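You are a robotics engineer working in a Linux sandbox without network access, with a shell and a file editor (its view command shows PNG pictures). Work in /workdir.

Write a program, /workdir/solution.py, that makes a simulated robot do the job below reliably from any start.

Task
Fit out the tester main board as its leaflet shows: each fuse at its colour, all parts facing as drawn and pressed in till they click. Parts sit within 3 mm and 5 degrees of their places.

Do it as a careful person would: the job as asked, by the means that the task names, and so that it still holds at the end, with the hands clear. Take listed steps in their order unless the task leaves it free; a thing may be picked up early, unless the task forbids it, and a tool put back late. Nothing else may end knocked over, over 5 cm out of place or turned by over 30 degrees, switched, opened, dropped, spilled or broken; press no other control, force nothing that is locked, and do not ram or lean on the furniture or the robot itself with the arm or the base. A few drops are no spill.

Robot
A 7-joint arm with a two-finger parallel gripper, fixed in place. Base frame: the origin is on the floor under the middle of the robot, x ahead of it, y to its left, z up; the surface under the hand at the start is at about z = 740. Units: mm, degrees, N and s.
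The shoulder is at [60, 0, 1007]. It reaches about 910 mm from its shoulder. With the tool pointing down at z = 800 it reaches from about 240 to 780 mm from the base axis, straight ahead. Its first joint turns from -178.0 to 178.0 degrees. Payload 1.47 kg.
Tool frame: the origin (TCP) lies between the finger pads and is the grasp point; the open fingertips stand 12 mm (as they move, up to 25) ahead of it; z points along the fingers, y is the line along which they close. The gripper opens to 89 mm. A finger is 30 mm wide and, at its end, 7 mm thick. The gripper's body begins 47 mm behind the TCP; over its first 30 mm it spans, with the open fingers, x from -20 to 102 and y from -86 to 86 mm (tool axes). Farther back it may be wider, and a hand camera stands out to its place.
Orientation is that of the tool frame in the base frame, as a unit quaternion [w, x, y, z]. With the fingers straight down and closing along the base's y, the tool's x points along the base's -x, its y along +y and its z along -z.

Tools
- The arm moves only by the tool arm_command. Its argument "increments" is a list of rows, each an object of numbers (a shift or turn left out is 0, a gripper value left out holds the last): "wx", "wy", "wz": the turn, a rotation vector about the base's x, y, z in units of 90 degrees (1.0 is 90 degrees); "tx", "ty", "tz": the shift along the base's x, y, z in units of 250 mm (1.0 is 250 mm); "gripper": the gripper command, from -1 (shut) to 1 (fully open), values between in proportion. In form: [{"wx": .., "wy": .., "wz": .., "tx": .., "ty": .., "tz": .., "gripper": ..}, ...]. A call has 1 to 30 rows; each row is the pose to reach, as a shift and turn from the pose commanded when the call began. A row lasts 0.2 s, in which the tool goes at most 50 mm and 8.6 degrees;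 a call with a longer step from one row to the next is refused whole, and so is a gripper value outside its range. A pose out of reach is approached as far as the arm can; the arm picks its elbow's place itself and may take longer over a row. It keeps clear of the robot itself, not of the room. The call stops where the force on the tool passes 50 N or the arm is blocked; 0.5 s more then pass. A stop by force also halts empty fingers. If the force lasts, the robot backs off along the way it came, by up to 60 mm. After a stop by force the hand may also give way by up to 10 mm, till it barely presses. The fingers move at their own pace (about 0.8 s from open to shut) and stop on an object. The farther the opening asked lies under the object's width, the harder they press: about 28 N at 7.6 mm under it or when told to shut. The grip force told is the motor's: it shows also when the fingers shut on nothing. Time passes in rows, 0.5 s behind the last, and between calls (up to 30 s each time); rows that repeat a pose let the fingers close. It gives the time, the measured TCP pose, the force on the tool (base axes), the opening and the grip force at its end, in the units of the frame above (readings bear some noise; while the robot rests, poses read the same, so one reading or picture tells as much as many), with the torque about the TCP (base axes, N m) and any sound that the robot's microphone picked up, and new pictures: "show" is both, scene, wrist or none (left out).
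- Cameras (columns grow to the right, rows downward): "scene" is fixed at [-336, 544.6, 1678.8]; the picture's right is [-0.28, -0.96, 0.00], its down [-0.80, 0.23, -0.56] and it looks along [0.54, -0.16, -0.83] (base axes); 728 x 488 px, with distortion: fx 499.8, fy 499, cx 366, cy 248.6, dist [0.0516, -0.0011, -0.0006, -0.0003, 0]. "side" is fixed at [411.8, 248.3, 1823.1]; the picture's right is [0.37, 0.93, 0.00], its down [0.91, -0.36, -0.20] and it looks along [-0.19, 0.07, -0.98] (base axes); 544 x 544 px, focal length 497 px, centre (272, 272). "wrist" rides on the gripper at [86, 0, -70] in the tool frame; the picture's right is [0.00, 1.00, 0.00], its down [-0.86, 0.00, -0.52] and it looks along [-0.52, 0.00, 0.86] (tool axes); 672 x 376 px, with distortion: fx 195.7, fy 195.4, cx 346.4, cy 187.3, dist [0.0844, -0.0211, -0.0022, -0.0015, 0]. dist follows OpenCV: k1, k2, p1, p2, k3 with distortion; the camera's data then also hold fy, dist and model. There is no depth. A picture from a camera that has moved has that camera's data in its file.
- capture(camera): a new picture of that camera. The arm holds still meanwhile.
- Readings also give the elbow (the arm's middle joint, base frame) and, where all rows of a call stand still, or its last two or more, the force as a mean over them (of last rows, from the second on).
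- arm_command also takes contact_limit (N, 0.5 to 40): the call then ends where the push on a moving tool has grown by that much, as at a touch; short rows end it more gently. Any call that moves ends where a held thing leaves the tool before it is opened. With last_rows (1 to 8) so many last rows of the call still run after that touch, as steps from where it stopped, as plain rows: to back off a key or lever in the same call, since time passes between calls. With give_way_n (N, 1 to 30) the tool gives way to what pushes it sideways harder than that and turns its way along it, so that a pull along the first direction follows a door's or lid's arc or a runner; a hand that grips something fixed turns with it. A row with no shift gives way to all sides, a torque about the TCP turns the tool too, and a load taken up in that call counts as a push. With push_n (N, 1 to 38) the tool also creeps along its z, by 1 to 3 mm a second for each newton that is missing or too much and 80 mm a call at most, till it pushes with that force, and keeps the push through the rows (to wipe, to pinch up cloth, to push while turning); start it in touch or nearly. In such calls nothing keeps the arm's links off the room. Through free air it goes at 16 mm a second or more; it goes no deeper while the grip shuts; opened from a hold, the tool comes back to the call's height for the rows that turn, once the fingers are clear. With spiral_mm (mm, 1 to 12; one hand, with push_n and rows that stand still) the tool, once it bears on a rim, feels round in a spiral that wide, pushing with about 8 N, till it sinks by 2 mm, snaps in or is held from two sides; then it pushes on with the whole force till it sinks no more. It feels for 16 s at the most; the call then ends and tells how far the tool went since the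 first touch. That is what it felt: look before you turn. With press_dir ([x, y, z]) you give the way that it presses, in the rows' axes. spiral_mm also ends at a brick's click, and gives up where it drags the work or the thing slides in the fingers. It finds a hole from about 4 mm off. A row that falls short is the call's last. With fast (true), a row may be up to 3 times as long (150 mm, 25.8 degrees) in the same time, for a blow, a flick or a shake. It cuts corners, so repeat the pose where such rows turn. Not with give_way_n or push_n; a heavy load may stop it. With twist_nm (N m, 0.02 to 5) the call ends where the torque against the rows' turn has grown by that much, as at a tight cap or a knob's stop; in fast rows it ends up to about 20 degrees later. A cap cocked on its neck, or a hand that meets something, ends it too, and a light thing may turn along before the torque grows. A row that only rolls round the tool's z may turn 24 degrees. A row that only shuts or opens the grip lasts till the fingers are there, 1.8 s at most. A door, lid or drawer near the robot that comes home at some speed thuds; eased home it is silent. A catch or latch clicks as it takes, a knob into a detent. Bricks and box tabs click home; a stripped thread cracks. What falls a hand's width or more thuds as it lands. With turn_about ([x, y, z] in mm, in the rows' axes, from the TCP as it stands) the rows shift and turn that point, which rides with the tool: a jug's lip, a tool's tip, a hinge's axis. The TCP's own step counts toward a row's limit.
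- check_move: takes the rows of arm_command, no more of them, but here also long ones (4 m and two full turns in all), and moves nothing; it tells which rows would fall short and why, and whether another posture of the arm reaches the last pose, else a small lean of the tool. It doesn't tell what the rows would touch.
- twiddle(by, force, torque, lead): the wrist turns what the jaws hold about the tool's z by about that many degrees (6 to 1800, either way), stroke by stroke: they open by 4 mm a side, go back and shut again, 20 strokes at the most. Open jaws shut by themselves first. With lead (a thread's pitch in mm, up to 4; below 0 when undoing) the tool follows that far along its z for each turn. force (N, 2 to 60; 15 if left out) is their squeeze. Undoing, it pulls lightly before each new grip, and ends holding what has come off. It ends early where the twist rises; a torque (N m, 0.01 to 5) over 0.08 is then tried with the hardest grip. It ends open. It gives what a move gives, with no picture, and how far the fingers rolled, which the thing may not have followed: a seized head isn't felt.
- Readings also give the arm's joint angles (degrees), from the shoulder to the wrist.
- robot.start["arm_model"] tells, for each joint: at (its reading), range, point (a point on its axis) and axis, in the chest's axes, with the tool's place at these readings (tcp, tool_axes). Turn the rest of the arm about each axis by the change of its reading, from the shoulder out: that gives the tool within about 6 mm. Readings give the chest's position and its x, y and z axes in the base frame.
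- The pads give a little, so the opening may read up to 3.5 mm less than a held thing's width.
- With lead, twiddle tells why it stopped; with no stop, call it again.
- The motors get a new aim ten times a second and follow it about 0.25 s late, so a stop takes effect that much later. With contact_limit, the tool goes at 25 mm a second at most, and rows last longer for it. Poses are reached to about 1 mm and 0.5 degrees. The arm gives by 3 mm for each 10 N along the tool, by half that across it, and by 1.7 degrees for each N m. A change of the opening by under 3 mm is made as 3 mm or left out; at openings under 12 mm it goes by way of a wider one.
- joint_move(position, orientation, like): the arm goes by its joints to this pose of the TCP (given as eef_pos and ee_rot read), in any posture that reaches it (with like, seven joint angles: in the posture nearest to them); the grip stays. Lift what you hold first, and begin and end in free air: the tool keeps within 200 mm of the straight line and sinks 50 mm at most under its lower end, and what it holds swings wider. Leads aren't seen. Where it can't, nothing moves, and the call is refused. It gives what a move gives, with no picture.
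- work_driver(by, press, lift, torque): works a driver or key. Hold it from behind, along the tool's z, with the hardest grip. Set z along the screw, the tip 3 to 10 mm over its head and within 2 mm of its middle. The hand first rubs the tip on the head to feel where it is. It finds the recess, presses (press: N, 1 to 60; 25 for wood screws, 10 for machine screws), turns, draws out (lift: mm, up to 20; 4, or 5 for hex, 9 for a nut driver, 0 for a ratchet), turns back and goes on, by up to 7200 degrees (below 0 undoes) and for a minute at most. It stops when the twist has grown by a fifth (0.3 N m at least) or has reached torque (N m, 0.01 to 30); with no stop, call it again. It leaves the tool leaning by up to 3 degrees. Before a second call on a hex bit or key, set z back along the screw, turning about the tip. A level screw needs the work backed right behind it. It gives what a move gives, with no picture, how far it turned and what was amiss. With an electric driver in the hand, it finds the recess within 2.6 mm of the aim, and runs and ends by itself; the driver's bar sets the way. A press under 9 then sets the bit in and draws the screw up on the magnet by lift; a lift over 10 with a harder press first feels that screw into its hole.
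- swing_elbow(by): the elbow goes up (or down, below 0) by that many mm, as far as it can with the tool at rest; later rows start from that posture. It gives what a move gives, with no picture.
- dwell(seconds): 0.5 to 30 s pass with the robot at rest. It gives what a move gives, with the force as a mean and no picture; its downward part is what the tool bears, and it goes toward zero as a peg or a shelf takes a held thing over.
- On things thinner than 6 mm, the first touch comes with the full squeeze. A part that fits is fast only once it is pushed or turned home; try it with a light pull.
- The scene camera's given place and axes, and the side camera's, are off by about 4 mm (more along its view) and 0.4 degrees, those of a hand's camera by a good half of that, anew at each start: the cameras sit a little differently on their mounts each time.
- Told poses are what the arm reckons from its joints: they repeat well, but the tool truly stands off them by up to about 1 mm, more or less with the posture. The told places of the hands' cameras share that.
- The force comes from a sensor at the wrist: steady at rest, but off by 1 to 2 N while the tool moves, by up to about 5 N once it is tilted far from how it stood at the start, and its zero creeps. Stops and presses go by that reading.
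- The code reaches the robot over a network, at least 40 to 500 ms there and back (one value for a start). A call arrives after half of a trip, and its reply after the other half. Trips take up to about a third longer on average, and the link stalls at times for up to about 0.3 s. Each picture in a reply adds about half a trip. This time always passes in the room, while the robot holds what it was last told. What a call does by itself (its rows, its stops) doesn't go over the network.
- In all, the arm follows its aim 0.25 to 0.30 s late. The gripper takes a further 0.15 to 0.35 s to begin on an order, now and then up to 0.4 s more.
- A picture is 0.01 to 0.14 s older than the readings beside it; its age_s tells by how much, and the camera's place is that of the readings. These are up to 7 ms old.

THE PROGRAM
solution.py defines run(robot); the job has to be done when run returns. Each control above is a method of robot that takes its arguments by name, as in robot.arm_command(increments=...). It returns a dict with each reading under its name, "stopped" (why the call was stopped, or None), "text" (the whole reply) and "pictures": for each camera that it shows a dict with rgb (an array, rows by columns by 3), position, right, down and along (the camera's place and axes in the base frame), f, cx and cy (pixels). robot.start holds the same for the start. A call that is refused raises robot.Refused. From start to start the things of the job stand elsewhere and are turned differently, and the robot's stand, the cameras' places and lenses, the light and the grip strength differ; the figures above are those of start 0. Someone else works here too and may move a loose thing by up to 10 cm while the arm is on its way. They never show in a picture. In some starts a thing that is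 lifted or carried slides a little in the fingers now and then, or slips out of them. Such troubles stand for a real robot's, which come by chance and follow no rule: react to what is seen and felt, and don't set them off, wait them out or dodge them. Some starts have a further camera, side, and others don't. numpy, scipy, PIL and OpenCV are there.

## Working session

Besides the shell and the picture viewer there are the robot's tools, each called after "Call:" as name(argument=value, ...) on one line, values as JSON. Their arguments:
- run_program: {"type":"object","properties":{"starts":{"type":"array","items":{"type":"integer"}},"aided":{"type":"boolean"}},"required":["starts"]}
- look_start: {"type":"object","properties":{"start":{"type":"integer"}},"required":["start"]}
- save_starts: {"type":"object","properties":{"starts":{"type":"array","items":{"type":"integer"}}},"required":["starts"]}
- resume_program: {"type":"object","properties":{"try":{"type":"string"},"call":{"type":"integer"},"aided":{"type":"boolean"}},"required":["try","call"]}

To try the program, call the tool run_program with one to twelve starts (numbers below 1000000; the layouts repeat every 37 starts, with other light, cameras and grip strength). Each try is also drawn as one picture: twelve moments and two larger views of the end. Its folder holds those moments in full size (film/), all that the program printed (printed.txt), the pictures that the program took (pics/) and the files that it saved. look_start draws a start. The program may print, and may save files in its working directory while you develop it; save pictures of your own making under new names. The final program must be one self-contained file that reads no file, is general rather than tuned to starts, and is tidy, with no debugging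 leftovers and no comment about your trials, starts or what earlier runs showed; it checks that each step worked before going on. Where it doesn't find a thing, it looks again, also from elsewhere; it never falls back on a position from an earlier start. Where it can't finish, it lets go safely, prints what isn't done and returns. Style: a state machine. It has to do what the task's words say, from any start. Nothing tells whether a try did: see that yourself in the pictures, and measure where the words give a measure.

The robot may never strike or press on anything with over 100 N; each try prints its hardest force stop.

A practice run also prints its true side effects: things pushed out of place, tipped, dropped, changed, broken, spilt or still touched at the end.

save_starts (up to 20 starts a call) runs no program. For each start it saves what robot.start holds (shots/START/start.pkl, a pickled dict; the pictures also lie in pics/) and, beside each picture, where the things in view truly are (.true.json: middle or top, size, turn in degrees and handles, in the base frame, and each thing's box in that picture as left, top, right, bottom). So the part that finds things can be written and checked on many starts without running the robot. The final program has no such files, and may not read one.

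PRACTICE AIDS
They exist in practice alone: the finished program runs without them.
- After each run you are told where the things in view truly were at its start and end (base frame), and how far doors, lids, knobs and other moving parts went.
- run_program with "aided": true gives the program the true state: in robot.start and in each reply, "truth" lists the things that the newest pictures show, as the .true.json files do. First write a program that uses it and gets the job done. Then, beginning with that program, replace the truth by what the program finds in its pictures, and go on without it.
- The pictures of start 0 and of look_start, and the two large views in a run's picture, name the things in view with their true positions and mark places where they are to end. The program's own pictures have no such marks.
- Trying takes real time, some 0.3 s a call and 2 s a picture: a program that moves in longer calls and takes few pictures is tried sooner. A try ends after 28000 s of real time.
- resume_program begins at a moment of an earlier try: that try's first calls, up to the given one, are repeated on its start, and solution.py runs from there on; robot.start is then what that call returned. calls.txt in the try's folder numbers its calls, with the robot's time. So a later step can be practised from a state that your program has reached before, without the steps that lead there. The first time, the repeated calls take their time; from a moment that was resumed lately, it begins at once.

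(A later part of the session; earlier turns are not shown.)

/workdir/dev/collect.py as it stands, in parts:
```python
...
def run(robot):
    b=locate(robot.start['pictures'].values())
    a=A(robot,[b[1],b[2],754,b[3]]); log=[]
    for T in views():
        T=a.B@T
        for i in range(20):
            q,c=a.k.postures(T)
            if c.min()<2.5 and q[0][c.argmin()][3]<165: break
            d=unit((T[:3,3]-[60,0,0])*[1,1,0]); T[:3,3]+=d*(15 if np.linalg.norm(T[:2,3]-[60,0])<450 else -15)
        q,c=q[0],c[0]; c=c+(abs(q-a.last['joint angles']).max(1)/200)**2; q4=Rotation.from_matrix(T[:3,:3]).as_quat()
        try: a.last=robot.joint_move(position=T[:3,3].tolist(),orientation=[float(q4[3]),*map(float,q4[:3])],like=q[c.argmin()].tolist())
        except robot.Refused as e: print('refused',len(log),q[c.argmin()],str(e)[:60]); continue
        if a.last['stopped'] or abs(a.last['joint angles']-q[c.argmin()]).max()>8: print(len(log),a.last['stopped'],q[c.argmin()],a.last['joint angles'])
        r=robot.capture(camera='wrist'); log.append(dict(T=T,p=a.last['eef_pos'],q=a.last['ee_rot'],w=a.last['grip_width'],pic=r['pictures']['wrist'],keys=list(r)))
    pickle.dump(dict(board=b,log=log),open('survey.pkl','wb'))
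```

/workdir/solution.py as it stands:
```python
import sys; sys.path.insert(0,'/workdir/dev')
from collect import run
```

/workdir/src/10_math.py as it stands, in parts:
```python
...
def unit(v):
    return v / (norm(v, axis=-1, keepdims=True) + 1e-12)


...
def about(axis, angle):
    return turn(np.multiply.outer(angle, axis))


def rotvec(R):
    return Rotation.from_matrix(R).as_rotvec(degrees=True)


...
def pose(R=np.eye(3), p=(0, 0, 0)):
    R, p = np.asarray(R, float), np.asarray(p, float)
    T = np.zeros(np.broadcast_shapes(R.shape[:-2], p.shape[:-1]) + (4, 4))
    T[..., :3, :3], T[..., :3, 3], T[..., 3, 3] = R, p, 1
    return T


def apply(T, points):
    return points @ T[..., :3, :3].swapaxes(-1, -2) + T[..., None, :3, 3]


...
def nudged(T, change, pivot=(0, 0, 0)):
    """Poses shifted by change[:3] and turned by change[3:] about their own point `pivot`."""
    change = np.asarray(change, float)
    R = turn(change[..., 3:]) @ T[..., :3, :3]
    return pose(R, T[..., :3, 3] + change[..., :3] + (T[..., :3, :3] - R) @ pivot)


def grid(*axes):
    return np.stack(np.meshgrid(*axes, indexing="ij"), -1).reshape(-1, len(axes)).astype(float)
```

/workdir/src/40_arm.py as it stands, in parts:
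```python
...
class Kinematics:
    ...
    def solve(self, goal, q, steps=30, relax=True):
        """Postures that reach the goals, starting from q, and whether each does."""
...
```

View /tmp/a.png

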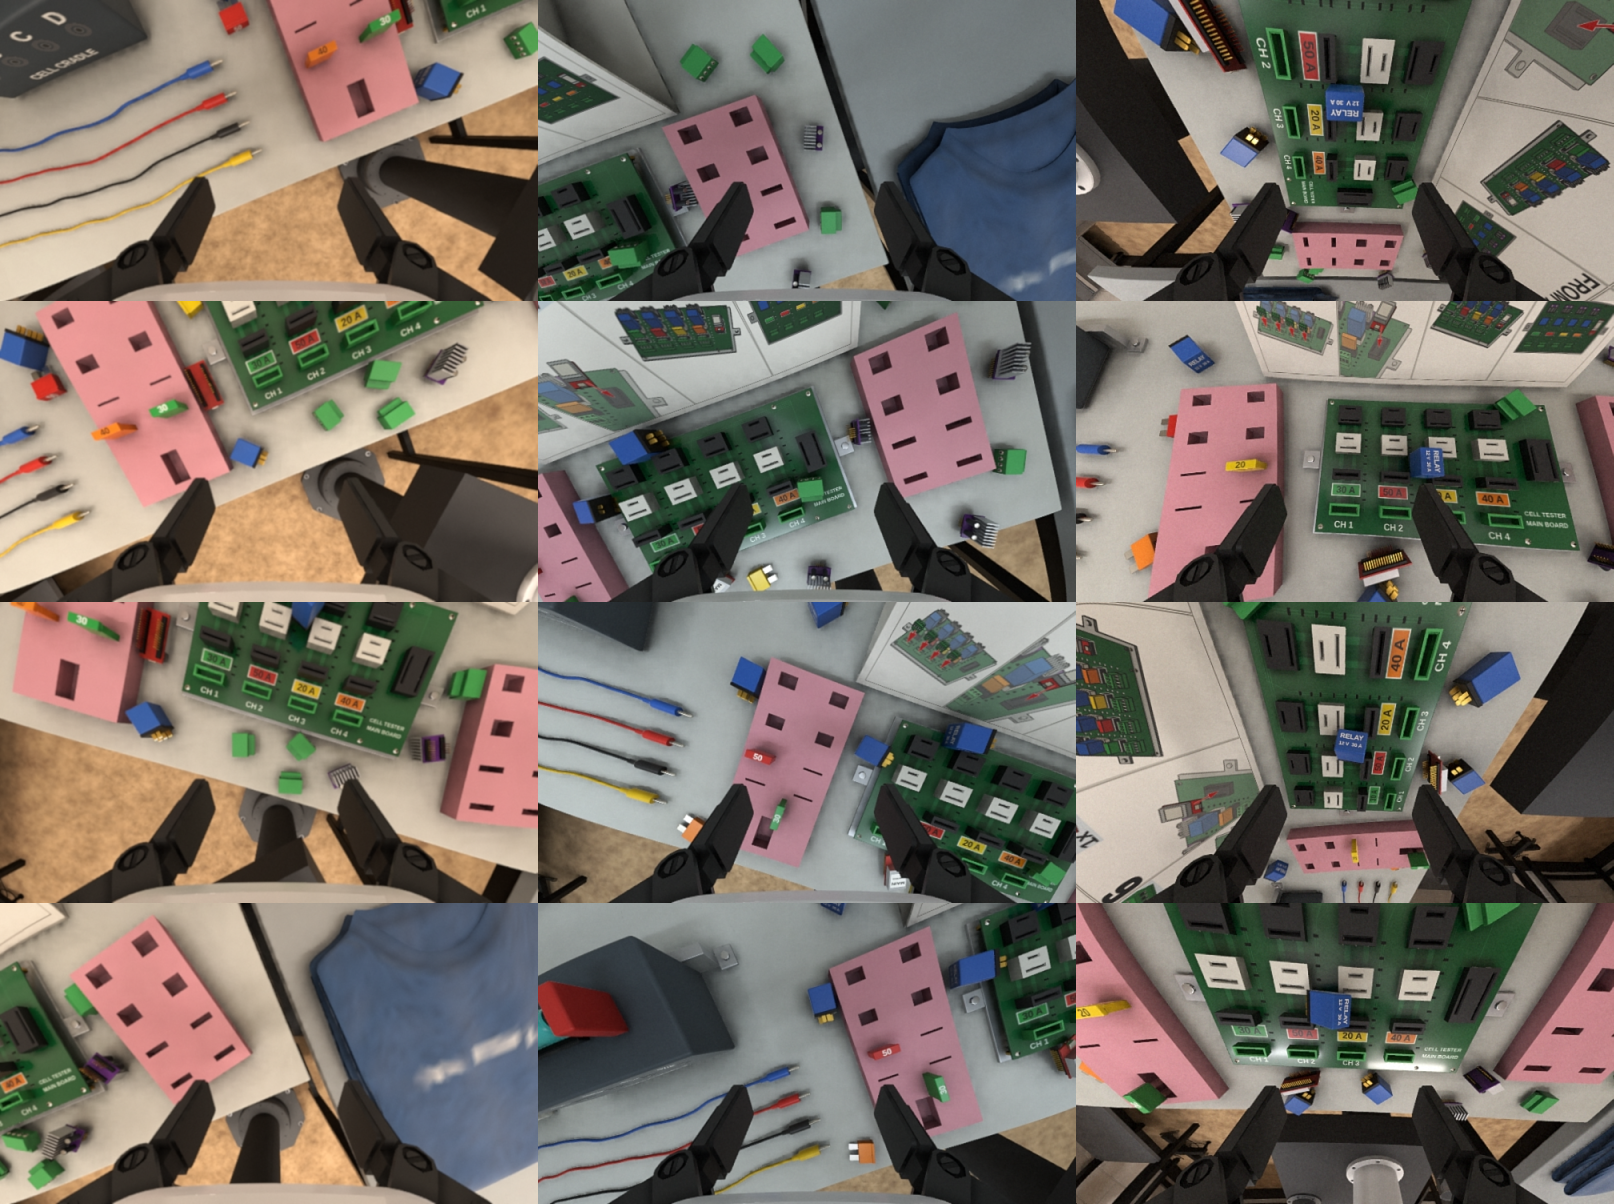

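```bash
cd /workdir
cat > src/15_paint.py <<'EOF'

# ---------------------------------------------------------------- colours

# How each paint looks when the table is mid grey: mixtures of normal distributions, given as
# weight, then mean and spread of (log brightness, log red/green, log blue/green).
PAINTS = {
    "anything": [(1, -0.9, 0, -0.1, 0.7, 0.5, 0.45)],
    "table": [(1, -0.5, 0, 0, 0.25, 0.04, 0.04)],
    "white": [(1, -0.4, 0, 0, 0.25, 0.04, 0.04)],
    "black": [(1, -1.6, 0, 0, 0.35, 0.06, 0.06)],
    "metal": [(1, -0.7, 0, 0, 0.45, 0.05, 0.05)],
    "fins": [(1, -1.0, 0, 0, 0.45, 0.05, 0.05)],
    "gold": [(1, -0.9, 0.3, -0.7, 0.35, 0.12, 0.25)],
    "pink": [(1, -0.6, 0.42, 0.07, 0.35, 0.08, 0.05)],
    "laminate": [(1, -1.35, -0.65, -0.5, 0.2, 0.25, 0.2)],
    "purple": [(1, -1.4, 0.45, 0.7, 0.25, 0.2, 0.25)],
    "maroon": [(1, -1.3, 1.0, 0, 0.25, 0.25, 0.12)],
    "blue": [(1, -1.0, -0.5, 0.5, 0.3, 0.17, 0.13)],
    "green": [(1, -0.95, -0.7, -0.6, 0.22, 0.17, 0.15)],
    "red": [(1, -0.9, 1.15, 0, 0.25, 0.25, 0.12)],
    "yellow": [(1, -0.6, 0.15, -1.2, 0.25, 0.07, 0.35)],
    "orange": [(1, -0.7, 0.6, -0.7, 0.25, 0.12, 0.25)],
    "lettering": [(1, -0.8, -0.25, 0.3, 0.3, 0.17, 0.17)],
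}
EOF
cat > src/16_paint.py <<'EOF'
PAINT = {name: i for i, name in enumerate(PAINTS)}
GREY, LEVELS = 150, 48


def tones(rgb):
    r, g, b = np.moveaxis(rgb / 255 + 0.06, -1, 0)
    return np.stack([np.log((r + g + b) / 3), np.log(r / g), np.log(b / g)], -1)


@lru_cache(None)
def colour_table():
    """Log likelihood of every quantised colour under every paint."""
    level = ((np.arange(LEVELS) + 0.5) / LEVELS) ** 1.5 * 300
    tone = tones(grid(level, level, level))[:, None]
    table = []
    for mixture in map(np.array, PAINTS.values()):
        weight, mean, spread = mixture[:, 0], mixture[:, 1:4], mixture[:, 4:]
        bells = np.exp(-0.5 * (((tone - mean) / spread) ** 2).sum(-1)) / spread.prod(1)
        table.append(np.log(bells @ weight + 0.3))
    return np.array(table, np.float32).T.copy()


def likelihoods(rgb):
    level = np.minimum((np.maximum(rgb, 0) / 300) ** (1 / 1.5) * LEVELS, LEVELS - 1).astype(int)
    return colour_table()[level @ [LEVELS ** 2, LEVELS, 1]]

EOF
cat > src/20_shape.py <<'EOF'

# ---------------------------------------------------------------- shapes

def box(paint, x, y, z, sharp=True):
    """A painted box with the given spans; only a sharp one shows clean edges."""
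    return (*sorted(x), *sorted(y), *sorted(z), PAINT[paint], sharp)


def span(middle, size):
    return middle - size / 2, middle + size / 2


def cut(low, high, origin, rays):
    """Where rays enter boxes (infinite where they miss), and the axis of the face they enter by."""
    near, far, face = np.float32(0), np.float32(np.inf), 0
    for axis in range(3):
        rate = 1 / (rays[..., axis] + 1e-9)
        a, b = (low[..., axis] - origin[..., axis]) * rate, (high[..., axis] - origin[..., axis]) * rate
        enter = np.minimum(a, b)
        face = np.where(enter > near, axis, face)
        near, far = np.maximum(near, enter), np.minimum(far, np.maximum(a, b))
    return np.where(near < far, near, np.inf), face


class Shape:
    """A rigid thing made of boxes."""
    DIRECTIONS = unit(np.random.default_rng(0).normal(size=(300, 3)))

    def __init__(self, *boxes):
        boxes = np.array(boxes, float)
        self.low, self.high = boxes[:, 0:6:2], boxes[:, 1:6:2]
        self.paint, self.sharp = boxes[:, 6].astype(int), boxes[:, 7] > 0
        self.corners = self.low[:, None] + grid(*[(0, 1)] * 3) * (self.high - self.low)[:, None]
        self.bounds = np.array([self.low.min(0), self.high.max(0)])
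        self.middle, self.size = self.bounds.mean(0), self.bounds[1] - self.bounds[0]

    def cast(self, origin, rays):
        """Range, box and face axis of the first hit of each ray."""
        reach, face = cut(self.low, self.high, origin[..., None, :], rays[:, None])
        each, first = np.arange(len(rays)), reach.argmin(1)
        return reach[each, first], first, face[each, first]

    @lru_cache(None)
    def skin(self, step):
        """Points all over the outside, their normals scaled by their share of area, their paints."""
        rows = []
        for low, high, paint in zip(self.low, self.high, self.paint):
            count = np.maximum(1, np.round((high - low) / step)).astype(int)
            cell = (high - low) / count
            for axis, side in itertools.product(range(3), (0, 1)):
                ticks = [low[a] + (np.arange(count[a]) + 0.5) * cell[a] for a in range(3)]
                ticks[axis] = [(low, high)[side][axis]]
                normal = np.eye(3)[axis] * (2 * side - 1) * cell.prod() / cell[axis]
                rows += [(*point, *normal, paint) for point in grid(*ticks) if norm(normal) > 0.9]
        rows = np.array(rows)
        probe = (rows[:, :3] + 0.01 * unit(rows[:, 3:6]))[:, None]
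        rows = rows[~((probe > self.low) & (probe < self.high)).all(2).any(1)]
        return rows[:, :3], rows[:, 3:6], rows[:, 6].astype(int)

    @lru_cache(None)
    def exposure(self, step):
        """For each of DIRECTIONS, which points of the skin the shape itself leaves uncovered."""
        points, normals, _ = self.skin(step)
        normals = unit(normals)
        return np.array([np.isinf(self.cast(points + 0.01 * normals, direction + normals * np.maximum(
            0, 0.15 - normals @ direction)[:, None])[0]) for direction in self.DIRECTIONS], np.float32)

    @lru_cache(None)
    def wire(self, step):
        """Points along the edges of all boxes, the edges' directions and the boxes' numbers."""
        rows = []
        for i, (low, high) in enumerate(zip(self.low, self.high)):
            for axis in np.flatnonzero(high - low > 2.5):
                ticks = [(a, b) if b - a > 0.3 else (max(a, b, key=abs),) for a, b in zip(low, high)]
                count = int((high - low)[axis] / step) + 2
                ticks[axis] = np.linspace(low[axis], high[axis], count + 1)[1:-1]
                rows += [(*point, *np.eye(3)[axis], i) for point in grid(*ticks)]
        rows = np.array(rows)
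        return rows[:, :3], rows[:, 3:6], rows[:, 6].astype(int)

EOF
cat > src/22_models.py <<'EOF'

# ---------------------------------------------------------------- the bench and its parts

TABLE = -14.0
COLUMNS = (-108, -52, 4, 60)
MODULE_ROW, RELAY_ROW, FUSE_ROW, TERMINAL_ROW, LABEL_ROW = 58, 19, -20, -59, -36.8
MODULE_SEAT, RELAY_SEAT, FUSE_SEAT, TERMINAL_SEAT = 8.5, 10.75, 14.7, 10
CONTROLLER_SEAT = (111, 10, 8.6)
FUSE_COLOURS = ("green", "red", "yellow", "orange")


def socket(paint, x, y, size, top, slots):
    """A socket with dark slots, which are given as (x, y, width, depth) from its middle."""
    return [box(paint, span(x, size[0]), span(y, size[1]), (0, top))] + [
        box("black", span(x + dx, width), span(y + dy, depth), (top, top + 0.05), paint == "white")
        for dx, dy, width, depth in slots]


def board_shape():
    boxes = [box("laminate", span(0, 279), span(0, 167.4), (-1.6, 0)),
             box("metal", span(0, 284), span(0, 174), (TABLE, -10), False),
             box("metal", span(0, 322), span(0, 20), (TABLE, -10), False)]
    for x, colour in zip(COLUMNS, FUSE_COLOURS):
        boxes += socket("black", x, MODULE_ROW, (30, 24), MODULE_SEAT, [])
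        boxes += socket("white", x, RELAY_ROW, (30.4, 24.4), RELAY_SEAT, [(0, -6, 20, 2), (0, 6, 12, 2)])
        boxes += socket("black", x, FUSE_ROW, (32, 12), FUSE_SEAT, [])
        boxes += socket("green", x, TERMINAL_ROW, (33, 12.4), TERMINAL_SEAT, [(0, 0, 28, 7)])
        boxes += [box("white", span(x, 34.8), span(LABEL_ROW, 14.8), (0, 0.05)),
                  box(colour, span(x, 32), span(LABEL_ROW, 12), (0, 0.1), False)]
    x, y, top = CONTROLLER_SEAT
    return Shape(*boxes, *socket("black", x, y, (22.3, 48), top, []))


BOARD = board_shape()
BENCH = Shape(box("table", (-900, 405), (-188, 260), (TABLE - 20, TABLE)))
FOAMS = ((Shape(box("pink", span(0, 105), span(0, 235), (TABLE, TABLE + 30))), (-238, -25, 0)),
         (Shape(box("pink", span(0, 105), span(0, 180), (TABLE, TABLE + 30))), (238, 0, 0)))

EOF
cat > src/30_view.py <<'EOF'

# ---------------------------------------------------------------- pictures

def finger_tip(width):
    """How far the fingertips stand ahead of the TCP at an opening."""
    return np.sqrt(55 ** 2 - (width / 2 - 8.9) ** 2) - 30


@lru_cache(None)
def finger_shape(width):
    tip, inner = finger_tip(width), width / 2
    pieces = (((-15.5, 15.5), (inner, inner + 7), (tip - 44, tip)),
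              ((-10, 10), (inner, inner + 15), (tip - 44, tip - 9)),
              ((-16, 16), (inner, inner + 19), (tip - 58, tip - 42)),
              ((-16, 16), (10, inner + 10), (-65, tip - 58)),
              ((-7, 7), (inner, inner + 34), (-70, tip - 52)),
              ((-7, 7), (inner, 59 + 0.3 * width), (-80, tip - 61)))
    return Shape(*[box("black", x, side * np.array(y), z) for x, y, z in pieces for side in (-1, 1)])


PALM = Shape(box("white", (-27, 27), (-53, 53), (-80, -47)),
             box("white", (-38, 38), (-53, 53), (-160, -80)),
             box("black", (-57, -38), (-18, 18), (-122, -82)),
             box("black", (38, 85), (-15, 15), (-125, -92)),
             box("black", (78, 110), (-17, 17), (-102, -63)),
             box("white", (-38, 38), (-58, 38), (-180, -160)),
             box("white", (-40, 40), (-40, 40), (-250, -180)))
LENS = pose([[0, -0.856, -0.517], [1, 0, 0], [0, -0.517, 0.856]], (85.5, 0, -70.35))


def distort(xy, lens):
    k1, k2, p1, p2 = lens[:4]
    x, y = xy[..., 0], xy[..., 1]
    r = x * x + y * y
    k = 1 + np.minimum(r, 3.5) * (k1 + np.minimum(r, 3.5) * k2)
    return np.stack([x * k + 2 * p1 * x * y + p2 * (r + 2 * x * x),
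                     y * k + p1 * (r + 2 * y * y) + 2 * p2 * x * y], -1)


@lru_cache(None)
def pixel_rays(size, focal, centre, lens):
    """The ray of every pixel in the camera's frame, scaled to depth 1."""
    xy = goal = (np.dstack(np.indices(size)[::-1]) - centre) / focal
    for _ in range(8 * any(lens)):
        xy = xy + 0.9 * (goal - distort(xy, lens))
    return np.dstack([xy, np.ones(size)]).astype(np.float32)


class View:
    """A picture, the camera that took it, and the pixels that are of no use."""

    def __init__(self, rgb, camera, focal, centre, lens=(0, 0, 0, 0)):
        self.rgb, self.camera, self.focal, self.centre, self.lens = rgb, camera, focal, centre, lens
        self.size = rgb.shape[:2]
        self.blind = np.zeros(self.size, np.uint8)

    @classmethod
    def of(cls, picture, frame):
        u, _, v = np.linalg.svd(np.transpose([picture["right"], picture["down"], picture["along"]]))
        return cls(picture["rgb"].astype(np.float32), frame @ pose(u @ v, picture["position"]),
                   (picture["f"], picture.get("fy", picture["f"])), (picture["cx"], picture["cy"]),
                   tuple(picture.get("dist", (0, 0, 0, 0))))

    @property
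    def eye(self):
        return self.camera[:3, 3]

    @property
    def rays(self):
        return pixel_rays(self.size, self.focal, self.centre, self.lens)

    def pixels(self, local):
        xy = np.clip(local[..., :2] / np.maximum(local[..., 2:], 1e-3), -3, 3)
        return ((distort(xy, self.lens) if any(self.lens) else xy) * self.focal + self.centre).astype(np.float32)

    def local(self, points):
        return (points - self.eye) @ self.camera[:3, :3]

    def project(self, points):
        return self.pixels(self.local(points))

    def spots(self, points):
        """Row and column of each point, and whether the picture shows that pixel."""
        at = np.rint(self.project(points)[..., ::-1]).astype(int)
        inside = np.clip(at, 0, np.subtract(self.size, 1))
        spot = inside[..., 0], inside[..., 1]
        return spot, (at == inside).all(-1) & (self.blind[spot] == 0)

    def hide_hand(self, width):
        """Marks the hand's own pixels as blind."""
        for corners in apply(inv(LENS), finger_shape(round(width)).corners):
            cv2.fillConvexPoly(self.blind, cv2.convexHull(self.pixels(corners).astype(np.int32)), 1)
        self.blind[int(self.centre[1] + 0.72 * self.focal[1]):] = 1
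        self.blind = cv2.dilate(self.blind, np.ones((5, 5), np.uint8))

    def patch(self, point, radius, scale):
        """The picture round a point, as a plain camera aimed at it would see it."""
        way = unit(point - self.eye)
        right = unit(np.cross(self.camera[:3, 1], way))
        camera = pose(np.transpose([right, np.cross(way, right), way]), self.eye)
        half, focal = int(radius * scale), scale * norm(point - self.eye)
        xy = (np.dstack(np.indices((2 * half, 2 * half))[::-1]) - half) / focal
        rays = np.dstack([xy, np.ones(xy.shape[:2])]).astype(np.float32)
        at = self.pixels(rays @ (camera[:3, :3].T @ self.camera[:3, :3]))
        blind = cv2.remap(self.blind, at, None, cv2.INTER_NEAREST, borderValue=1)
        rgb = cv2.remap(self.rgb, at, None, cv2.INTER_CUBIC, borderMode=cv2.BORDER_REPLICATE)
        return Patch(rgb, camera, focal, blind, rays, norm(at[half, half + 1] - at[half, half]) * scale)

    def draw(self, bodies):
        """Depth and paint at every pixel of bodies that are given as (shape, pose)."""
        depth, paint = np.full(self.size, 1e4, np.float32), np.zeros(self.size, np.uint8)
        for shape, T in bodies:
            camera = (inv(T) @ self.camera).astype(np.float32)
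            local = self.local(apply(T, shape.corners))
            at = self.pixels(local)
            near = local[..., 2].min(1) < 0.5 * norm(shape.high - shape.low, axis=1)
            first = np.where(near[:, None], 0, np.maximum(at.min(1) - 4, 0)).astype(int)
            last = np.where(near[:, None], 9999, np.maximum(at.max(1) + 5, 0)).astype(int)
            for i in np.flatnonzero((last > 0).all(1) & (first < self.size[::-1]).all(1)):
                window = np.s_[first[i, 1]:last[i, 1], first[i, 0]:last[i, 0]]
                reach = cut(shape.low[i], shape.high[i], camera[:3, 3], self.rays[window] @ camera[:3, :3].T)[0]
                nearer = reach < depth[window]
                depth[window][nearer], paint[window][nearer] = reach[nearer], shape.paint[i]
        return depth, paint

    def evidence(self, bodies):
        """Depth of the known bodies, and at each pixel how much each paint beats theirs."""
        depth, paint = self.draw(bodies)
        likely = likelihoods(self.rgb)
        known = np.take_along_axis(likely, paint[..., None], 2)
        return depth, np.clip(likely - known, -3, 3) * (self.blind == 0)[..., None]

    def edges(self, shape, T, step, reach, depth=None):
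        """Matches the shape's visible edges with the picture's, up to `reach` pixels away.

        Gives the points, how their misses grow as they move, the misses and their weights.
        """
        points, along, owner = shape.wire(step)
        keep = shape.sharp[owner] & self.spots(apply(T, points))[1]
        points, along, owner = points[keep], along[keep], owner[keep]
        eye = apply(inv(T), self.eye[None])[0]
        across = np.cross(unit(points - eye), along)
        (a, box_a, face_a), (b, box_b, face_b) = (
            shape.cast(eye, points + side * unit(across) - eye) for side in (-0.3, 0.3))
        gap = 2 / norm(points - eye, axis=1)
        a, b = np.minimum(a, 9), np.minimum(b, 9)
        keep = (norm(across, axis=1) > 0.25) & (np.minimum(a, b) > 1 - gap)
        keep &= (box_a == owner) & (a < 9) | (box_b == owner) & (b < 9)
        keep &= (shape.paint[box_a] != shape.paint[box_b]) | (face_a != face_b) | (abs(a - b) > 2 * gap)
        if depth is not None:
            placed = apply(T, points)
            keep &= self.local(placed)[:, 2] < depth[self.spots(placed)[0]] + 2
        points, along = apply(T, points[keep]), along[keep] @ T[:3, :3].T
        if not len(points):
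            return points, points, points[:, 0], points[:, 0]
        at = self.project(points)
        slope = self.project(points[:, None] + np.eye(3)) - at[:, None]
        tangent = unit((along[:, None] @ slope)[:, 0])
        normal = tangent[:, ::-1] * [1, -1]
        offsets = np.arange(-reach - 1, reach + 1.01, 0.5)
        line = at[:, None] + normal[:, None] * offsets[:, None]
        profile = sum(cv2.remap(self.rgb, (line + side * tangent[:, None]).astype(np.float32), None,
                                cv2.INTER_CUBIC, borderMode=cv2.BORDER_REPLICATE) for side in (-1, 0, 1)) / 3
        steep = norm(profile[:, 2:] - profile[:, :-2], axis=2)
        before, here, after, offsets = steep[:, :-2], steep[:, 1:-1], steep[:, 2:], offsets[2:-2]
        merit = here * (here >= np.maximum(before, after)) * np.exp(-(offsets / reach) ** 2)
        best = np.arange(len(at)), merit.argmax(1)
        shift = 0.25 * (before - after)[best] / np.minimum((before + after - 2 * here)[best], -1e-6)
        weight = np.minimum(here[best] / 25, 1) * (merit[best] > 3)
        return points, (slope @ normal[..., None])[..., 0], offsets[best[1]] + np.clip(shift, -1, 1), weight


class Patch(View):
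    """A small undistorted cut-out of a view; `sharpness` is the view's own pixels per mm there."""

    def __init__(self, rgb, camera, focal, blind, rays, sharpness):
        super().__init__(rgb, camera, (focal, focal), (len(rgb) // 2,) * 2)
        self.blind, self.own_rays, self.sharpness = blind, rays, sharpness
        self.blind[[0, -1]] = self.blind[:, [0, -1]] = 1
        self.depth = self.gain = None

    @property
    def rays(self):
        return self.own_rays

    def match(self, shape, poses, step):
        """For each pose, the evidence for the shape's colours and the area shown, in square mm."""
        points, normals, paints = shape.skin(step)
        relative = inv(self.camera) @ poses
        way = unit(-(relative[:, None, :3, 3] @ relative[:, :3, :3])[:, 0] - shape.middle)
        area = np.maximum(way @ normals.T, 0) * shape.exposure(step)[(way @ shape.DIRECTIONS.T).argmax(1)]
        x, y, z = relative[:, :3].swapaxes(0, 1).astype(np.float32) @ np.c_[points, np.ones(len(points))].T.astype(np.float32)
        size, zoom = len(self.rgb), np.float32(self.focal[0]) / z
        column, row = (np.clip(v * zoom + (size // 2 + 0.5), 0, size - 1).astype(np.int32) for v in (x, y))
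        spot = row * size + column
        area *= z < self.depth.take(spot) + 1.5
        return (area * self.gain.take(spot * len(PAINTS) + paints)).sum(1), area.sum(1)

    def against(self, bodies):
        """Sets the known bodies that a shape is to be told from."""
        self.depth, self.gain = self.evidence(bodies)
        self.depth[self.blind > 0] = 0
        return self


def robust_solve(rows, misses, weights, scale, prior, pull=0):
    """Least squares that discounts misses well over `scale`; `prior` holds each unknown near `pull`."""
    x = np.zeros(rows.shape[1])
    for _ in range(4):
        weighted = rows.T * (weights / (1 + ((misses - rows @ x) / scale) ** 2))
        x = np.linalg.solve(weighted @ rows + np.diag(prior), weighted @ misses + prior * pull)
    return x


def twist_rows(points, slopes, pivot):
    """How misses grow with a shift, and with a turn about the pivot."""
    return np.c_[slopes, np.radians(np.cross(points - pivot, slopes))]

EOF
cat > src/32_bench.py <<'EOF'

# ---------------------------------------------------------------- finding the board

def from_above(view, xs, ys, z):
    """The picture laid out on a level plane, with rows along x."""
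    at = view.project(grid(xs, ys, [z])).reshape(len(xs), len(ys), 2)
    shown = cv2.remap(1 - view.blind, at, None, cv2.INTER_NEAREST)
    return cv2.remap(view.rgb, at, None, cv2.INTER_LINEAR) * shown[..., None]


def spot_board(views, height):
    """A rough pose of the green board between its pink foams, or None; views are in the base frame."""
    ticks, near = np.arange(-960, 961, 8.0), np.arange(-320, 321, 8.0)
    green = pink = np.float32(0)
    for view in views:
        r, g, b = np.moveaxis(from_above(view, ticks, ticks, height) + 8, 2, 0)
        green = green + (g > 1.15 * np.maximum(r, b))
        pink = pink + ((r > 1.22 * g) & (b > 0.85 * g) & (r > 1.15 * b))
    best, found = 400, None
    for yaw in range(-180, 180, 3):
        R = about(Z, yaw)
        x, y = abs(grid(near, near) @ R[:2, :2]).T.reshape(2, len(near), -1)
        board = 1.5 * ((x < 140) & (y < 84)) - 0.5 * ((x < 165) & (y < 109))
        foams = 1.0 * ((abs(x - 238) < 52) & (y < 90)) - ((x < 175) & (y < 90))
        fits = [cv2.filter2D(np.minimum(seen, 2), -1, mask.astype(np.float32))
                for seen, mask in ((green, board), (pink, foams))]
        score = (fits[0] + fits[1]) * (np.minimum(*fits) > 100)
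        score *= np.add.outer(ticks * R[0, 1], ticks * R[1, 1]) > 0
        i, j = np.unravel_index(score.argmax(), score.shape)
        if score[i, j] > best:
            best, found = score[i, j], pose(R, (ticks[i], ticks[j], height))
    return found


def balance(view, gain):
    """Scales the picture's colours so that the table is grey; keeps `gain` where it shows too little."""
    points = grid(np.arange(-400, 400, 10), np.arange(-170, 220, 10), [TABLE])
    x, y = abs(points[:, 0]), points[:, 1]
    spot, shown = view.spots(points[(x > 300) | (y < -100) & (x < 175) | (y < -155)])
    colours = view.rgb[spot][shown]
    tone = tones(colours * gain)
    colours = colours[norm(tone[:, 1:], axis=1) < 0.35]
    if len(colours) > 60:
        gain = GREY / np.median(colours, axis=0)
    view.rgb *= gain
    return gain


def climb(score, poses, spread, pivot, rounds=9, brood=24):
    """Improves each pose by random changes that shrink from `spread`; gives poses and scores."""
    rng = np.random.default_rng(0)
    for i in range(rounds):
        change = rng.normal(size=(len(poses), brood, 6)) * spread * 0.75 ** i
        change *= rng.random(change.shape) < 0.6
        change[:, 0] = 0
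        tries = nudged(poses[:, None], change, pivot)
        scores = score(tries.reshape(-1, 4, 4)).reshape(-1, brood)
        poses = tries[np.arange(len(tries)), scores.argmax(1)]
    return poses, scores.max(1)


def nearest_views(views, point, count):
    showing = [view for view in views if view.spots(point)[1]]
    return sorted(showing, key=lambda view: norm(view.eye - point))[:count]


def slide_to_fit(views, shape, T, spread):
    """Shifts and turns a large thing on the table until its colours match."""
    patches = [view.patch(T[:3, 3], 0.75 * shape.size.max() + 30, 0.7).against([(BENCH, np.eye(4))])
               for view in nearest_views(views, T[:3, 3], 6)]
    poses, scores = climb(lambda poses: sum(patch.match(shape, poses, 7)[0] for patch in patches),
                          np.array([T] * 3), np.array([spread, spread, 0, 0, 0, spread / 3]), shape.middle, 12)
    return poses[scores.argmax()]


def calibrate(views, board):
    """Fits the board's pose and the camera's seat on the hand to the board's edges in many views."""
    views = [view for view in views if view.spots(board[:3, 3])[1]]
    told, mount = [view.camera for view in views], np.eye(4)
    errors = np.zeros((len(views), 6))
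    for reach in (6, 5, 4, 3, 3, 2, 2):
        rows, misses, weights = [], [], []
        for i, view in enumerate(views):
            view.camera = nudged(told[i] @ mount, errors[i])
            points, slopes, miss, weight = view.edges(BOARD, board, 5, reach)
            row = np.zeros((len(points), 2 + len(views), 6))
            row[:, 0] = twist_rows(points, slopes, board[:3, 3])
            row[:, 1] = -twist_rows(view.local(points), slopes @ view.camera[:3, :3], 0)
            row[:, 2 + i] = -twist_rows(points, slopes, view.eye)
            rows.append(row.reshape(len(points), row.shape[1] * 6))
            misses.append(miss)
            weights.append(weight)
        rows, misses, weights = map(np.concatenate, (rows, misses, weights))
        prior = np.r_[0.01, 0.01, 0.01, 1e7, 1e7, 0.01, [0.01] * 6, [20, 20, 20, 300, 300, 300] * len(views)]
        x = robust_solve(rows, misses, weights, reach / 4, prior, np.r_[[0] * 12, -errors.ravel()])
        board, mount = nudged(board, x[:6]), mount @ nudged(np.eye(4), x[6:12])
        errors += x[12:].reshape(-1, 6)
    for view, camera in zip(views, told):
        view.camera = camera
    return board, mount, weights @ (abs(misses) < 0.7) / weights.sum(), errors

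EOF
cat > dev/build.py <<'EOF'
import glob,sys,os
os.chdir('/workdir')
s=''.join(open(f).read() for f in sorted(glob.glob('src/*.py'))).rstrip()+'\n'
open('dev/sol.py','w').write(s)
if '-f' in sys.argv: open('solution.py','w').write(s)
EOF
cat > dev/cal.py <<'EOF'
from sol import *
import pickle,time,sys,glob,json
np.set_printoptions(precision=2,suppress=True,linewidth=170)
STARTS=(0,1,2,4,6,9,10,12,13,20,21,24)
def load(n,frame,mount=np.eye(4),verbose=False):
    d=pickle.load(open(f'/workdir/runs/011_start{n}/survey.pkl','rb')); V=[]; gain=np.ones(3); G=[]
    for e in d['log']:
        v=View.of(e['pic'],frame); v.camera=v.camera@mount; v.hide_hand(e['w']); gain=balance(v,gain); V.append(v); G.append(gain)
    if verbose: print(np.array(G).T)
    return V
def truth(n):
    return list({tuple(t['centre']):t for f in glob.glob(f'/workdir/shots/{n}/pics/*.true.json') for t in json.load(open(f))['things']}.values())
if __name__=='__main__':
    out={}
    for n in STARTS:
        t=time.time(); s=pickle.load(open(f'../shots/{n}/start.pkl','rb'))
        B=spot_board([View.of(p,np.eye(4)) for p in s['pictures'].values()],754); t1=time.time()
        V=load(n,inv(B),verbose=n in (0,20)); T=slide_to_fit(V,BOARD,np.eye(4),10); t2=time.time()
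        T2,mount,q,err=calibrate(V,T); B2=B@T2
        print(n,T[:3,3],T2[:3,3]-T[:3,3],B2[:3,3],rotvec(B2[:3,:3]),'m',mount[:3,3],rotvec(mount[:3,:3]),round(q,2),len(err),err.std(0),np.diff([t,t1,t2,time.time()]))
        out[n]=(B2,mount)
    pickle.dump(out,open('cal.pkl','wb'))
EOF
cd dev; python3 build.py; python3 cal.py
```

```text
[[0.83 0.82 0.75 0.82 0.93 0.87 0.95 1.03 0.96 0.84 0.84 0.75 0.77 0.88 0.85 0.76 0.97 0.86 0.79]
 [0.86 0.88 0.8  0.92 1.   0.94 1.   1.09 1.03 0.94 1.01 0.79 0.81 0.91 1.01 0.83 1.05 0.99 0.87]
 [0.99 1.01 0.91 1.01 1.15 1.07 1.15 1.25 1.17 1.06 1.1  0.9  0.93 1.05 1.11 0.93 1.2  1.06 0.95]]
0 [-0.94  3.91  0.  ] [0.26 0.27 0.35] [258.3  427.56 754.35] [  0.     0.   -44.99] m [-0.55  0.08 -2.58] [-0.15  0.06  0.07] 0.84 13 [0.08 0.06 0.07 0.02 0.01 0.01] [0.77 2.09 0.68]
1 [-6.59 -5.15  0.  ] [-0.78  0.04  0.08] [399.28 498.05 754.08] [  0.    -0.   -45.03] m [-0.55  0.28 -2.18] [-0.07 -0.25 -0.08] 0.8 13 [0.07 0.06 0.09 0.02 0.02 0.02] [0.74 0.61 0.78]
2 [3.51 3.28 0.  ] [-0.2   0.08  0.51] [364.71 392.28 754.51] [  0.  -0. -45.] m [ 0.34 -0.21 -1.59] [-0.23 -0.15 -0.02] 0.85 13 [0.09 0.06 0.1  0.02 0.02 0.01] [0.76 0.66 0.66]
4 [-2.53  9.58  0.  ] [ 0.34 -1.03 -0.42] [292.88 463.34 753.58] [  0.    -0.   -44.94] m [1.09 1.93 3.12] [ 0.17 -0.09 -0.08] 0.8 13 [0.1  0.12 0.1  0.04 0.03 0.02] [0.74 0.67 0.67]
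6 [ 5.3  -1.31  0.  ] [-0.96  0.16 -0.43] [534.85 171.65 753.57] [ -0.     0.   -89.88] m [ 0.   -1.01 -2.11] [-0.04 -0.12  0.09] 0.83 13 [0.13 0.07 0.09 0.02 0.03 0.02] [0.79 0.59 0.67]
9 [-1.44  2.71  0.  ] [1.67 0.15 0.47] [434.86 119.77 754.47] [  0.    -0.   -89.95] m [ 1.42 -1.96  3.06] [-0.11  0.08 -0.06] 0.87 12 [0.1  0.05 0.09 0.02 0.03 0.01] [0.77 0.64 0.63]
10 [-1.37 -4.24  0.  ] [-0.04  1.45  0.23] [293.09 462.87 754.23] [  0.  -0. -45.] m [-0.09 -3.19  0.95] [-0.25 -0.01  0.3 ] 0.85 13 [0.07 0.1  0.11 0.03 0.02 0.04] [0.78 0.61 0.56]
12 [6.92 4.04 0.  ] [-1.13 -0.59  0.61] [435.46 170.22 754.61] [  0.     0.   -89.96] m [-3.13 -2.8   0.8 ] [-0.35  0.29 -0.01] 0.8 14 [0.11 0.08 0.11 0.03 0.04 0.01] [0.73 0.66 0.71]
13 [-0.56  4.68  0.  ] [ 2.01 -1.4   0.57] [435.28  70.56 754.57] [  0.     0.   -89.98] m [ 2.89 -1.85  5.33] [-0.2   0.01 -0.03] 0.84 13 [0.15 0.08 0.13 0.03 0.06 0.02] [0.79 0.53 0.54]
[[0.98 1.01 0.94 0.98 0.99 0.91 1.   1.06 0.94 0.94 0.93 0.87 0.93 1.04 0.88 0.91 1.04 0.87 0.9 ]
 [0.95 0.97 0.92 1.   0.97 0.89 0.96 1.03 0.91 0.97 1.09 0.86 0.91 0.99 0.93 0.91 1.03 0.86 0.9 ]
 [0.95 0.99 0.93 0.99 0.97 0.9  0.97 1.04 0.93 0.98 1.02 0.86 0.91 1.01 0.93 0.93 1.04 0.86 0.91]]
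20 [2.54 2.94 0.  ] [1.1  0.11 0.67] [364.74 463.82 754.67] [  0.    -0.   -44.97] m [ 1.91 -2.16  2.02] [-0.19 -0.22  0.19] 0.83 13 [0.14 0.07 0.18 0.03 0.04 0.01] [0.73 0.55 0.67]
21 [5.55 5.77 0.  ] [-1.56 -1.23 -0.2 ] [294.03 392.39 753.8 ] [ -0.    -0.   -45.01] m [-3.27  1.28 -3.17] [-0.04  0.3   0.22] 0.85 13 [0.08 0.08 0.08 0.02 0.02 0.02] [0.74 0.61 0.65]
24 [-5.61 -1.35  0.  ] [ 1.86 -0.11  1.39] [364.24 321.42 755.39] [  0.     0.   -45.04] m [2.64 1.26 0.77] [ 0.28 -0.04  0.08] 0.86 14 [0.14 0.08 0.14 0.03 0.05 0.04] [0.81 0.66 0.71]
```

```bash
cd /workdir/dev; cat > t1.py <<'EOF'
from cal import *
C=pickle.load(open('cal.pkl','rb'))
# exposure check
for n in (0,20,13):
    B,m=C[n]; d=pickle.load(open(f'/workdir/runs/011_start{n}/survey.pkl','rb'))
    for P in ([-238,10,16],[238,-25,16],[0,95,-14]):
        o=[]
        for e in d['log']:
            v=View.of(e['pic'],inv(B)); v.camera=v.camera@m; v.hide_hand(89); s,ok=v.spots(np.array(P,float)); o.append(int(cv2.blur(v.rgb,(5,5))[s].mean()) if ok else 0)
        print(n,o)
    print('palm',[int(e['pic']['rgb'][362:372,300:380].mean()) for e in d['log']]); print('mean',[int(e['pic']['rgb'].mean()) for e in d['log']])
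ims=[]
for n,z in ((0,-14),(4,-14),(20,-14)):
    B,m=C[n]; V=load(n,inv(B),m)
    xs=np.arange(-520,480,.65); ys=np.arange(280,-220,-1.3)
    A=np.array([from_above(v,xs,ys,z) for v in V]); A[A.sum(-1)==0]=np.nan
    im=np.nan_to_num(np.nanmedian(A,0)).transpose(1,0,2).clip(0,255).astype(np.uint8).copy()
    for x in range(-500,480,50):
        for y in range(-200,280,50): cv2.circle(im,(int((x+520)/.65),int((280-y)/1.3)),2,(255,0,255),-1)
        cv2.putText(im,str(x),(int((x+520)/.65),12),0,.4,(255,0,255))
    ims.append(im)
cv2.imwrite('/tmp/a.png',np.vstack(ims)[...,::-1])
EOF
python3 t1.py 2>&1 | grep -v -i warn
```

```text
  im=np.nan_to_num(np.nanmedian(A,0)).transpose(1,0,2).clip(0,255).astype(np.uint8).copy()
0 [0, 152, 171, 158, 0, 0, 0, 0, 0, 201, 166, 173, 164, 156, 0, 178, 174, 164, 174]
0 [0, 0, 0, 142, 138, 106, 60, 0, 150, 173, 148, 0, 0, 0, 157, 153, 145, 0, 158]
0 [0, 37, 0, 96, 92, 0, 0, 98, 93, 99, 88, 68, 21, 0, 82, 53, 87, 86, 0]
palm [181, 177, 182, 165, 158, 171, 150, 145, 162, 178, 164, 182, 185, 179, 168, 198, 180, 136, 148]
mean [127, 116, 126, 115, 104, 109, 102, 96, 107, 127, 116, 128, 135, 119, 100, 134, 120, 103, 102]
20 [0, 141, 151, 0, 0, 0, 0, 0, 0, 157, 151, 158, 145, 140, 0, 157, 148, 153, 0]
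20 [0, 0, 0, 140, 143, 99, 50, 0, 160, 156, 139, 0, 0, 0, 155, 141, 143, 0, 148]
20 [0, 61, 0, 0, 0, 0, 0, 109, 113, 106, 99, 106, 96, 0, 97, 61, 72, 107, 0]
palm [140, 134, 138, 135, 134, 154, 143, 134, 146, 128, 126, 141, 145, 129, 111, 147, 127, 114, 117]
mean [113, 102, 110, 101, 91, 111, 97, 95, 112, 109, 105, 119, 118, 102, 100, 118, 108, 108, 87]
13 [0, 143, 154, 161, 0, 0, 0, 0, 0, 163, 169, 146, 129, 132, 0, 155, 0, 149, 0]
13 [0, 0, 0, 0, 143, 78, 35, 0, 158, 153, 0, 0, 0, 0, 153, 0, 0, 0, 156]
13 [0, 57, 0, 113, 108, 0, 0, 120, 116, 111, 122, 106, 95, 0, 103, 117, 111, 124, 0]
palm [138, 97, 146, 148, 148, 106, 138, 153, 171, 167, 167, 135, 117, 135, 104, 120, 29, 135, 98]
mean [110, 110, 112, 114, 103, 102, 93, 101, 109, 112, 119, 103, 111, 104, 91, 115, 126, 98, 92]
```

View /tmp/a.png

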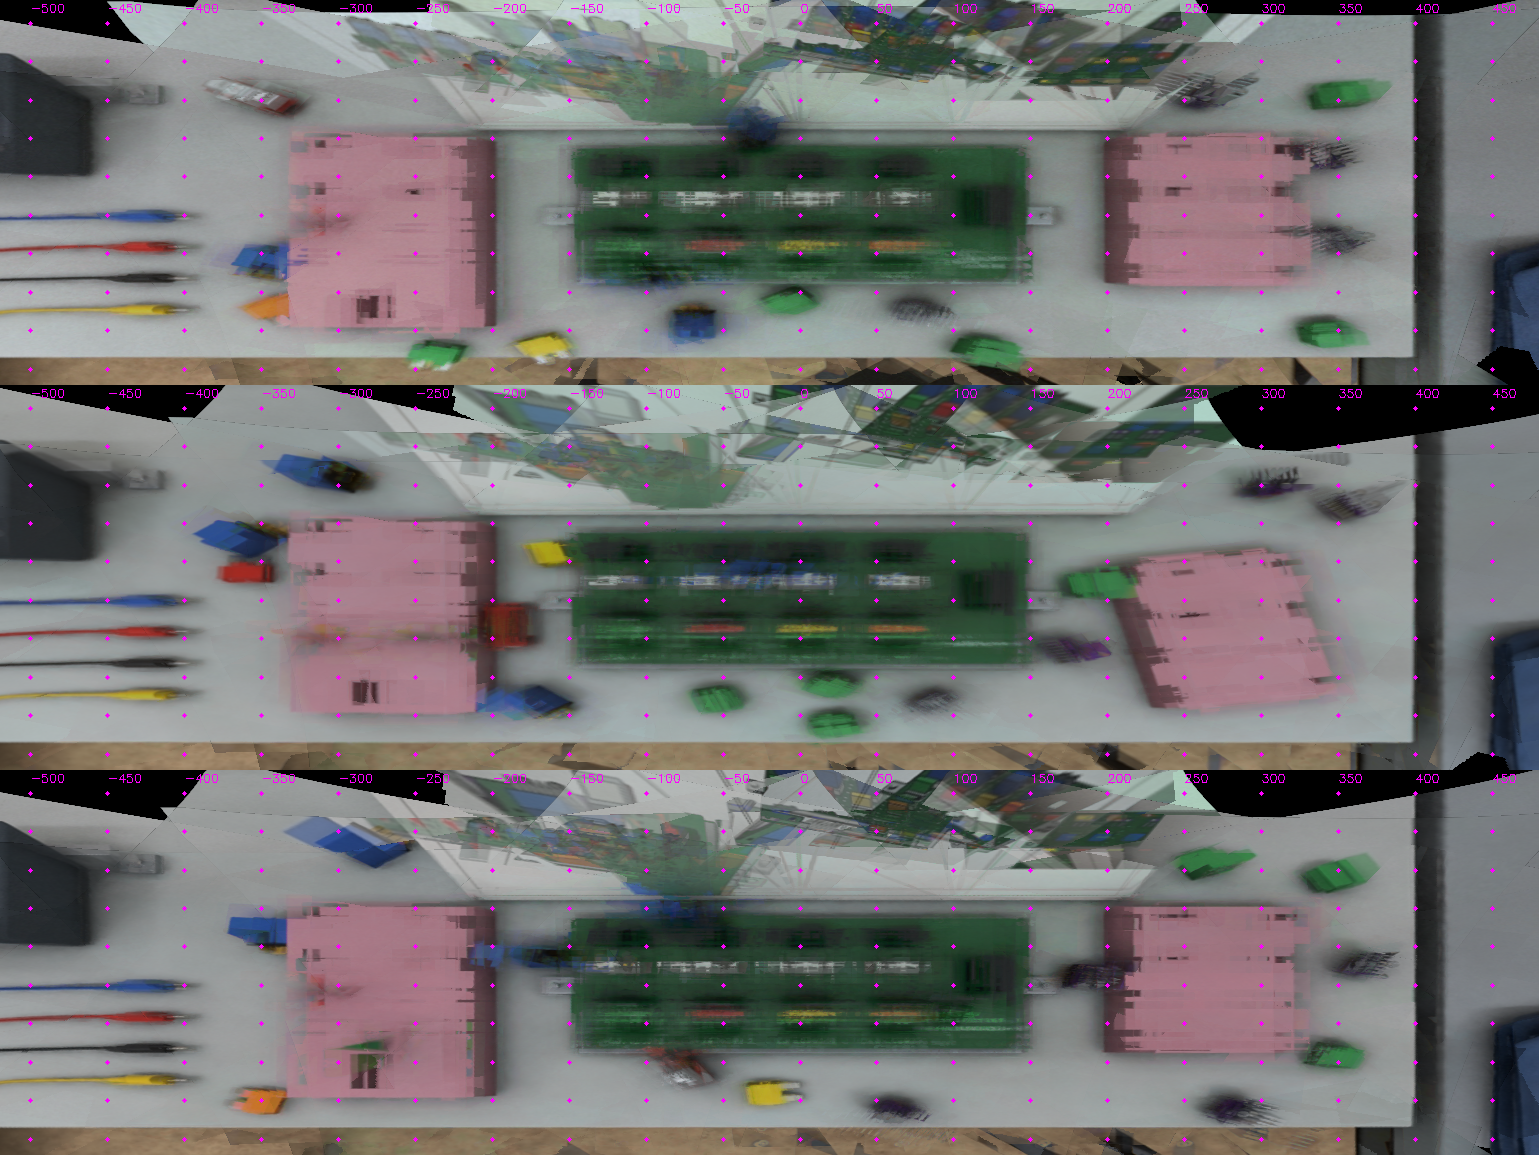

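```bash
cd /workdir/dev; cat > dimfit.py <<'EOF'
from cal import *
def dimfit(build,g,items,reaches,planar=False,step=2,prior=.5,scale=None):
    """items: list of [views, pose, depths]; fits dims g and the poses"""
    keys=list(g); g0=np.array([g[k] for k in keys],float); x=g0.copy()
    for it,reach in enumerate(reaches):
        S=build(dict(zip(keys,x))); D=[build(dict(zip(keys,x+e*.01))) for e in np.eye(len(x))]
        dl=np.array([(d.low-S.low)*100 for d in D]); dh=np.array([(d.high-S.high)*100 for d in D])
        R=[];M=[];W=[]
        for i,(views,T) in enumerate(items):
            for v in views:
                p,s,m,w=v.edges(S,T,step,reach,getattr(v,'depth',None))
                if not len(p): continue
                q=apply(inv(T),p); f=(q[:,None]-S.low)/(S.high-S.low)
                on=((abs(f)<1e-4)|(abs(f-1)<1e-4)).sum(2)*((f>-1e-4)&(f<1+1e-4)).all(2)*S.sharp; o=on.argmax(1); f=f[np.arange(len(o)),o]
                row=np.zeros((len(p),len(x)+6*len(items)))
                row[:,:len(x)]=((dl[:,o]*(1-f)+dh[:,o]*f)*(s@T[:3,:3])).sum(2).T
                row[:,len(x)+6*i:len(x)+6*i+6]=twist_rows(p,s,T[:3,3]); R.append(row);M.append(m);W.append(w)
        R,M,W=map(np.concatenate,(R,M,W))
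        pr=np.r_[np.full(len(x),prior if it else 1e5),([.01,.01,1e7,1e7,1e7,.01] if planar else [.01]*6)*len(items)]
        d=robust_solve(R,M,W,reach/4,pr,np.r_[g0-x,[0]*6*len(items)]); x=x+d[:len(x)]
        for i,item in enumerate(items): item[1]=nudged(item[1],d[len(x)+6*i:][:6])
    print({k:round(float(a),2) for k,a in zip(keys,x)},'inl',round(W@(abs(M)<.7)/W.sum(),2),len(M))
    return dict(zip(keys,x))
EOF
cat > t2.py <<'EOF'
from dimfit import *
C=pickle.load(open('cal.pkl','rb')); L=[];Rr=[];F=[]
for n in (0,1,4,10,20,13):
    B,m=C[n]; V=load(n,inv(B),m)
    for lst,(w,d,p) in ((L,(115,245,(-256,-22,0))),(Rr,(112,190,(254,8,0)))):
        S=Shape(box('pink',span(0,w),span(0,d),(TABLE,TABLE+28))); T=slide_to_fit(V,S,pose(p=p),12); lst.append([nearest_views(V,T[:3,3],8),T])
    F+=V[7:]
    r=[];b=[]
    for v in V:
        dep,pt=v.draw([(BENCH,np.eye(4)),(BOARD,np.eye(4))]); t=tones(v.rgb); ok=(pt==1)&(v.blind==0)&(norm(t[...,1:],axis=2)<.07)
        P=apply(v.camera,v.rays[ok]*dep[ok][:,None]); k=(P[:,1]<100)&(P[:,0]>-440)&(P[:,0]<395); r.append((v.rays[ok][k,:2]**2).sum(1)); b.append(v.rgb[ok][k].mean(1))
    r=np.concatenate(r);b=np.concatenate(b); print(n,[int(np.median(b[(r>a)&(r<a+.3)])) for a in np.arange(0,3,.3)])
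for lst,w,d in ((L,115,245),(Rr,112,190)):
    dimfit(lambda g:Shape(box('pink',span(0,g['w']),span(0,g['d']),(TABLE,TABLE+g['h']))),dict(w=w,d=d,h=28),lst,(7,7,6,5,4,3,2,2),True,5,.01)
    for v,T in lst: print(T[:2,3],rotvec(T[:3,:3])[2])
it=[[F,pose(about(X,-30),(0,112,-14))]]
dimfit(lambda g:Shape(box('white',span(0,g['w']),(0,.1),(0,g['h']))),dict(w=420,h=297),it,(12,10,8,6,5,4,3,2,2),False,8,.01); print(it[0][1][:3,3],rotvec(it[0][1][:3,:3]))
EOF
sed -i 's/BENCH = .*/BENCH = Shape(box("table", (-900, 400), (-185, 260), (TABLE - 20, TABLE)))/' ../src/22_models.py; python3 build.py; python3 t2.py
```

```text
0 [143, 148, 145, 145, 152, 151, 148, 151, 156, 155]
1 [139, 145, 145, 141, 143, 145, 147, 149, 147, 152]
4 [143, 146, 143, 141, 145, 151, 151, 152, 151, 150]
10 [141, 147, 145, 143, 144, 146, 144, 147, 148, 153]
20 [143, 149, 146, 144, 146, 145, 143, 146, 148, 150]
13 [138, 143, 146, 146, 152, 150, 143, 138, 137, 149]
{'w': 115.91, 'd': 246.02, 'h': 19.83} inl 0.88 6743
[-255.15  -19.96] -0.05828183526494755
[-254.96  -19.86] -0.04837857476038653
[-254.75  -19.82] 0.07282814629213998
[-255.06  -19.8 ] -0.007750924435629539
[-255.34  -20.03] -0.05793226995003556
[-247.64  -26.06] 9.08180651653318
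{'w': 115.86, 'd': 191.05, 'h': 19.9} inl 0.91 6055
[255.03   8.59] -0.002661642094219927
[270.16  -1.23] -4.831318169266393
[266.51 -34.19] 10.337940108402327
[255.01   8.51] -0.0019009367579673566
[255.25   8.64] 0.045938151372836515
[254.69   9.09] -0.015371800723321147
{'w': 420.36, 'h': 297.0} inl 0.92 2878
[  0.05 109.48  -8.77] [-29.73  -0.01  -0.01]
```

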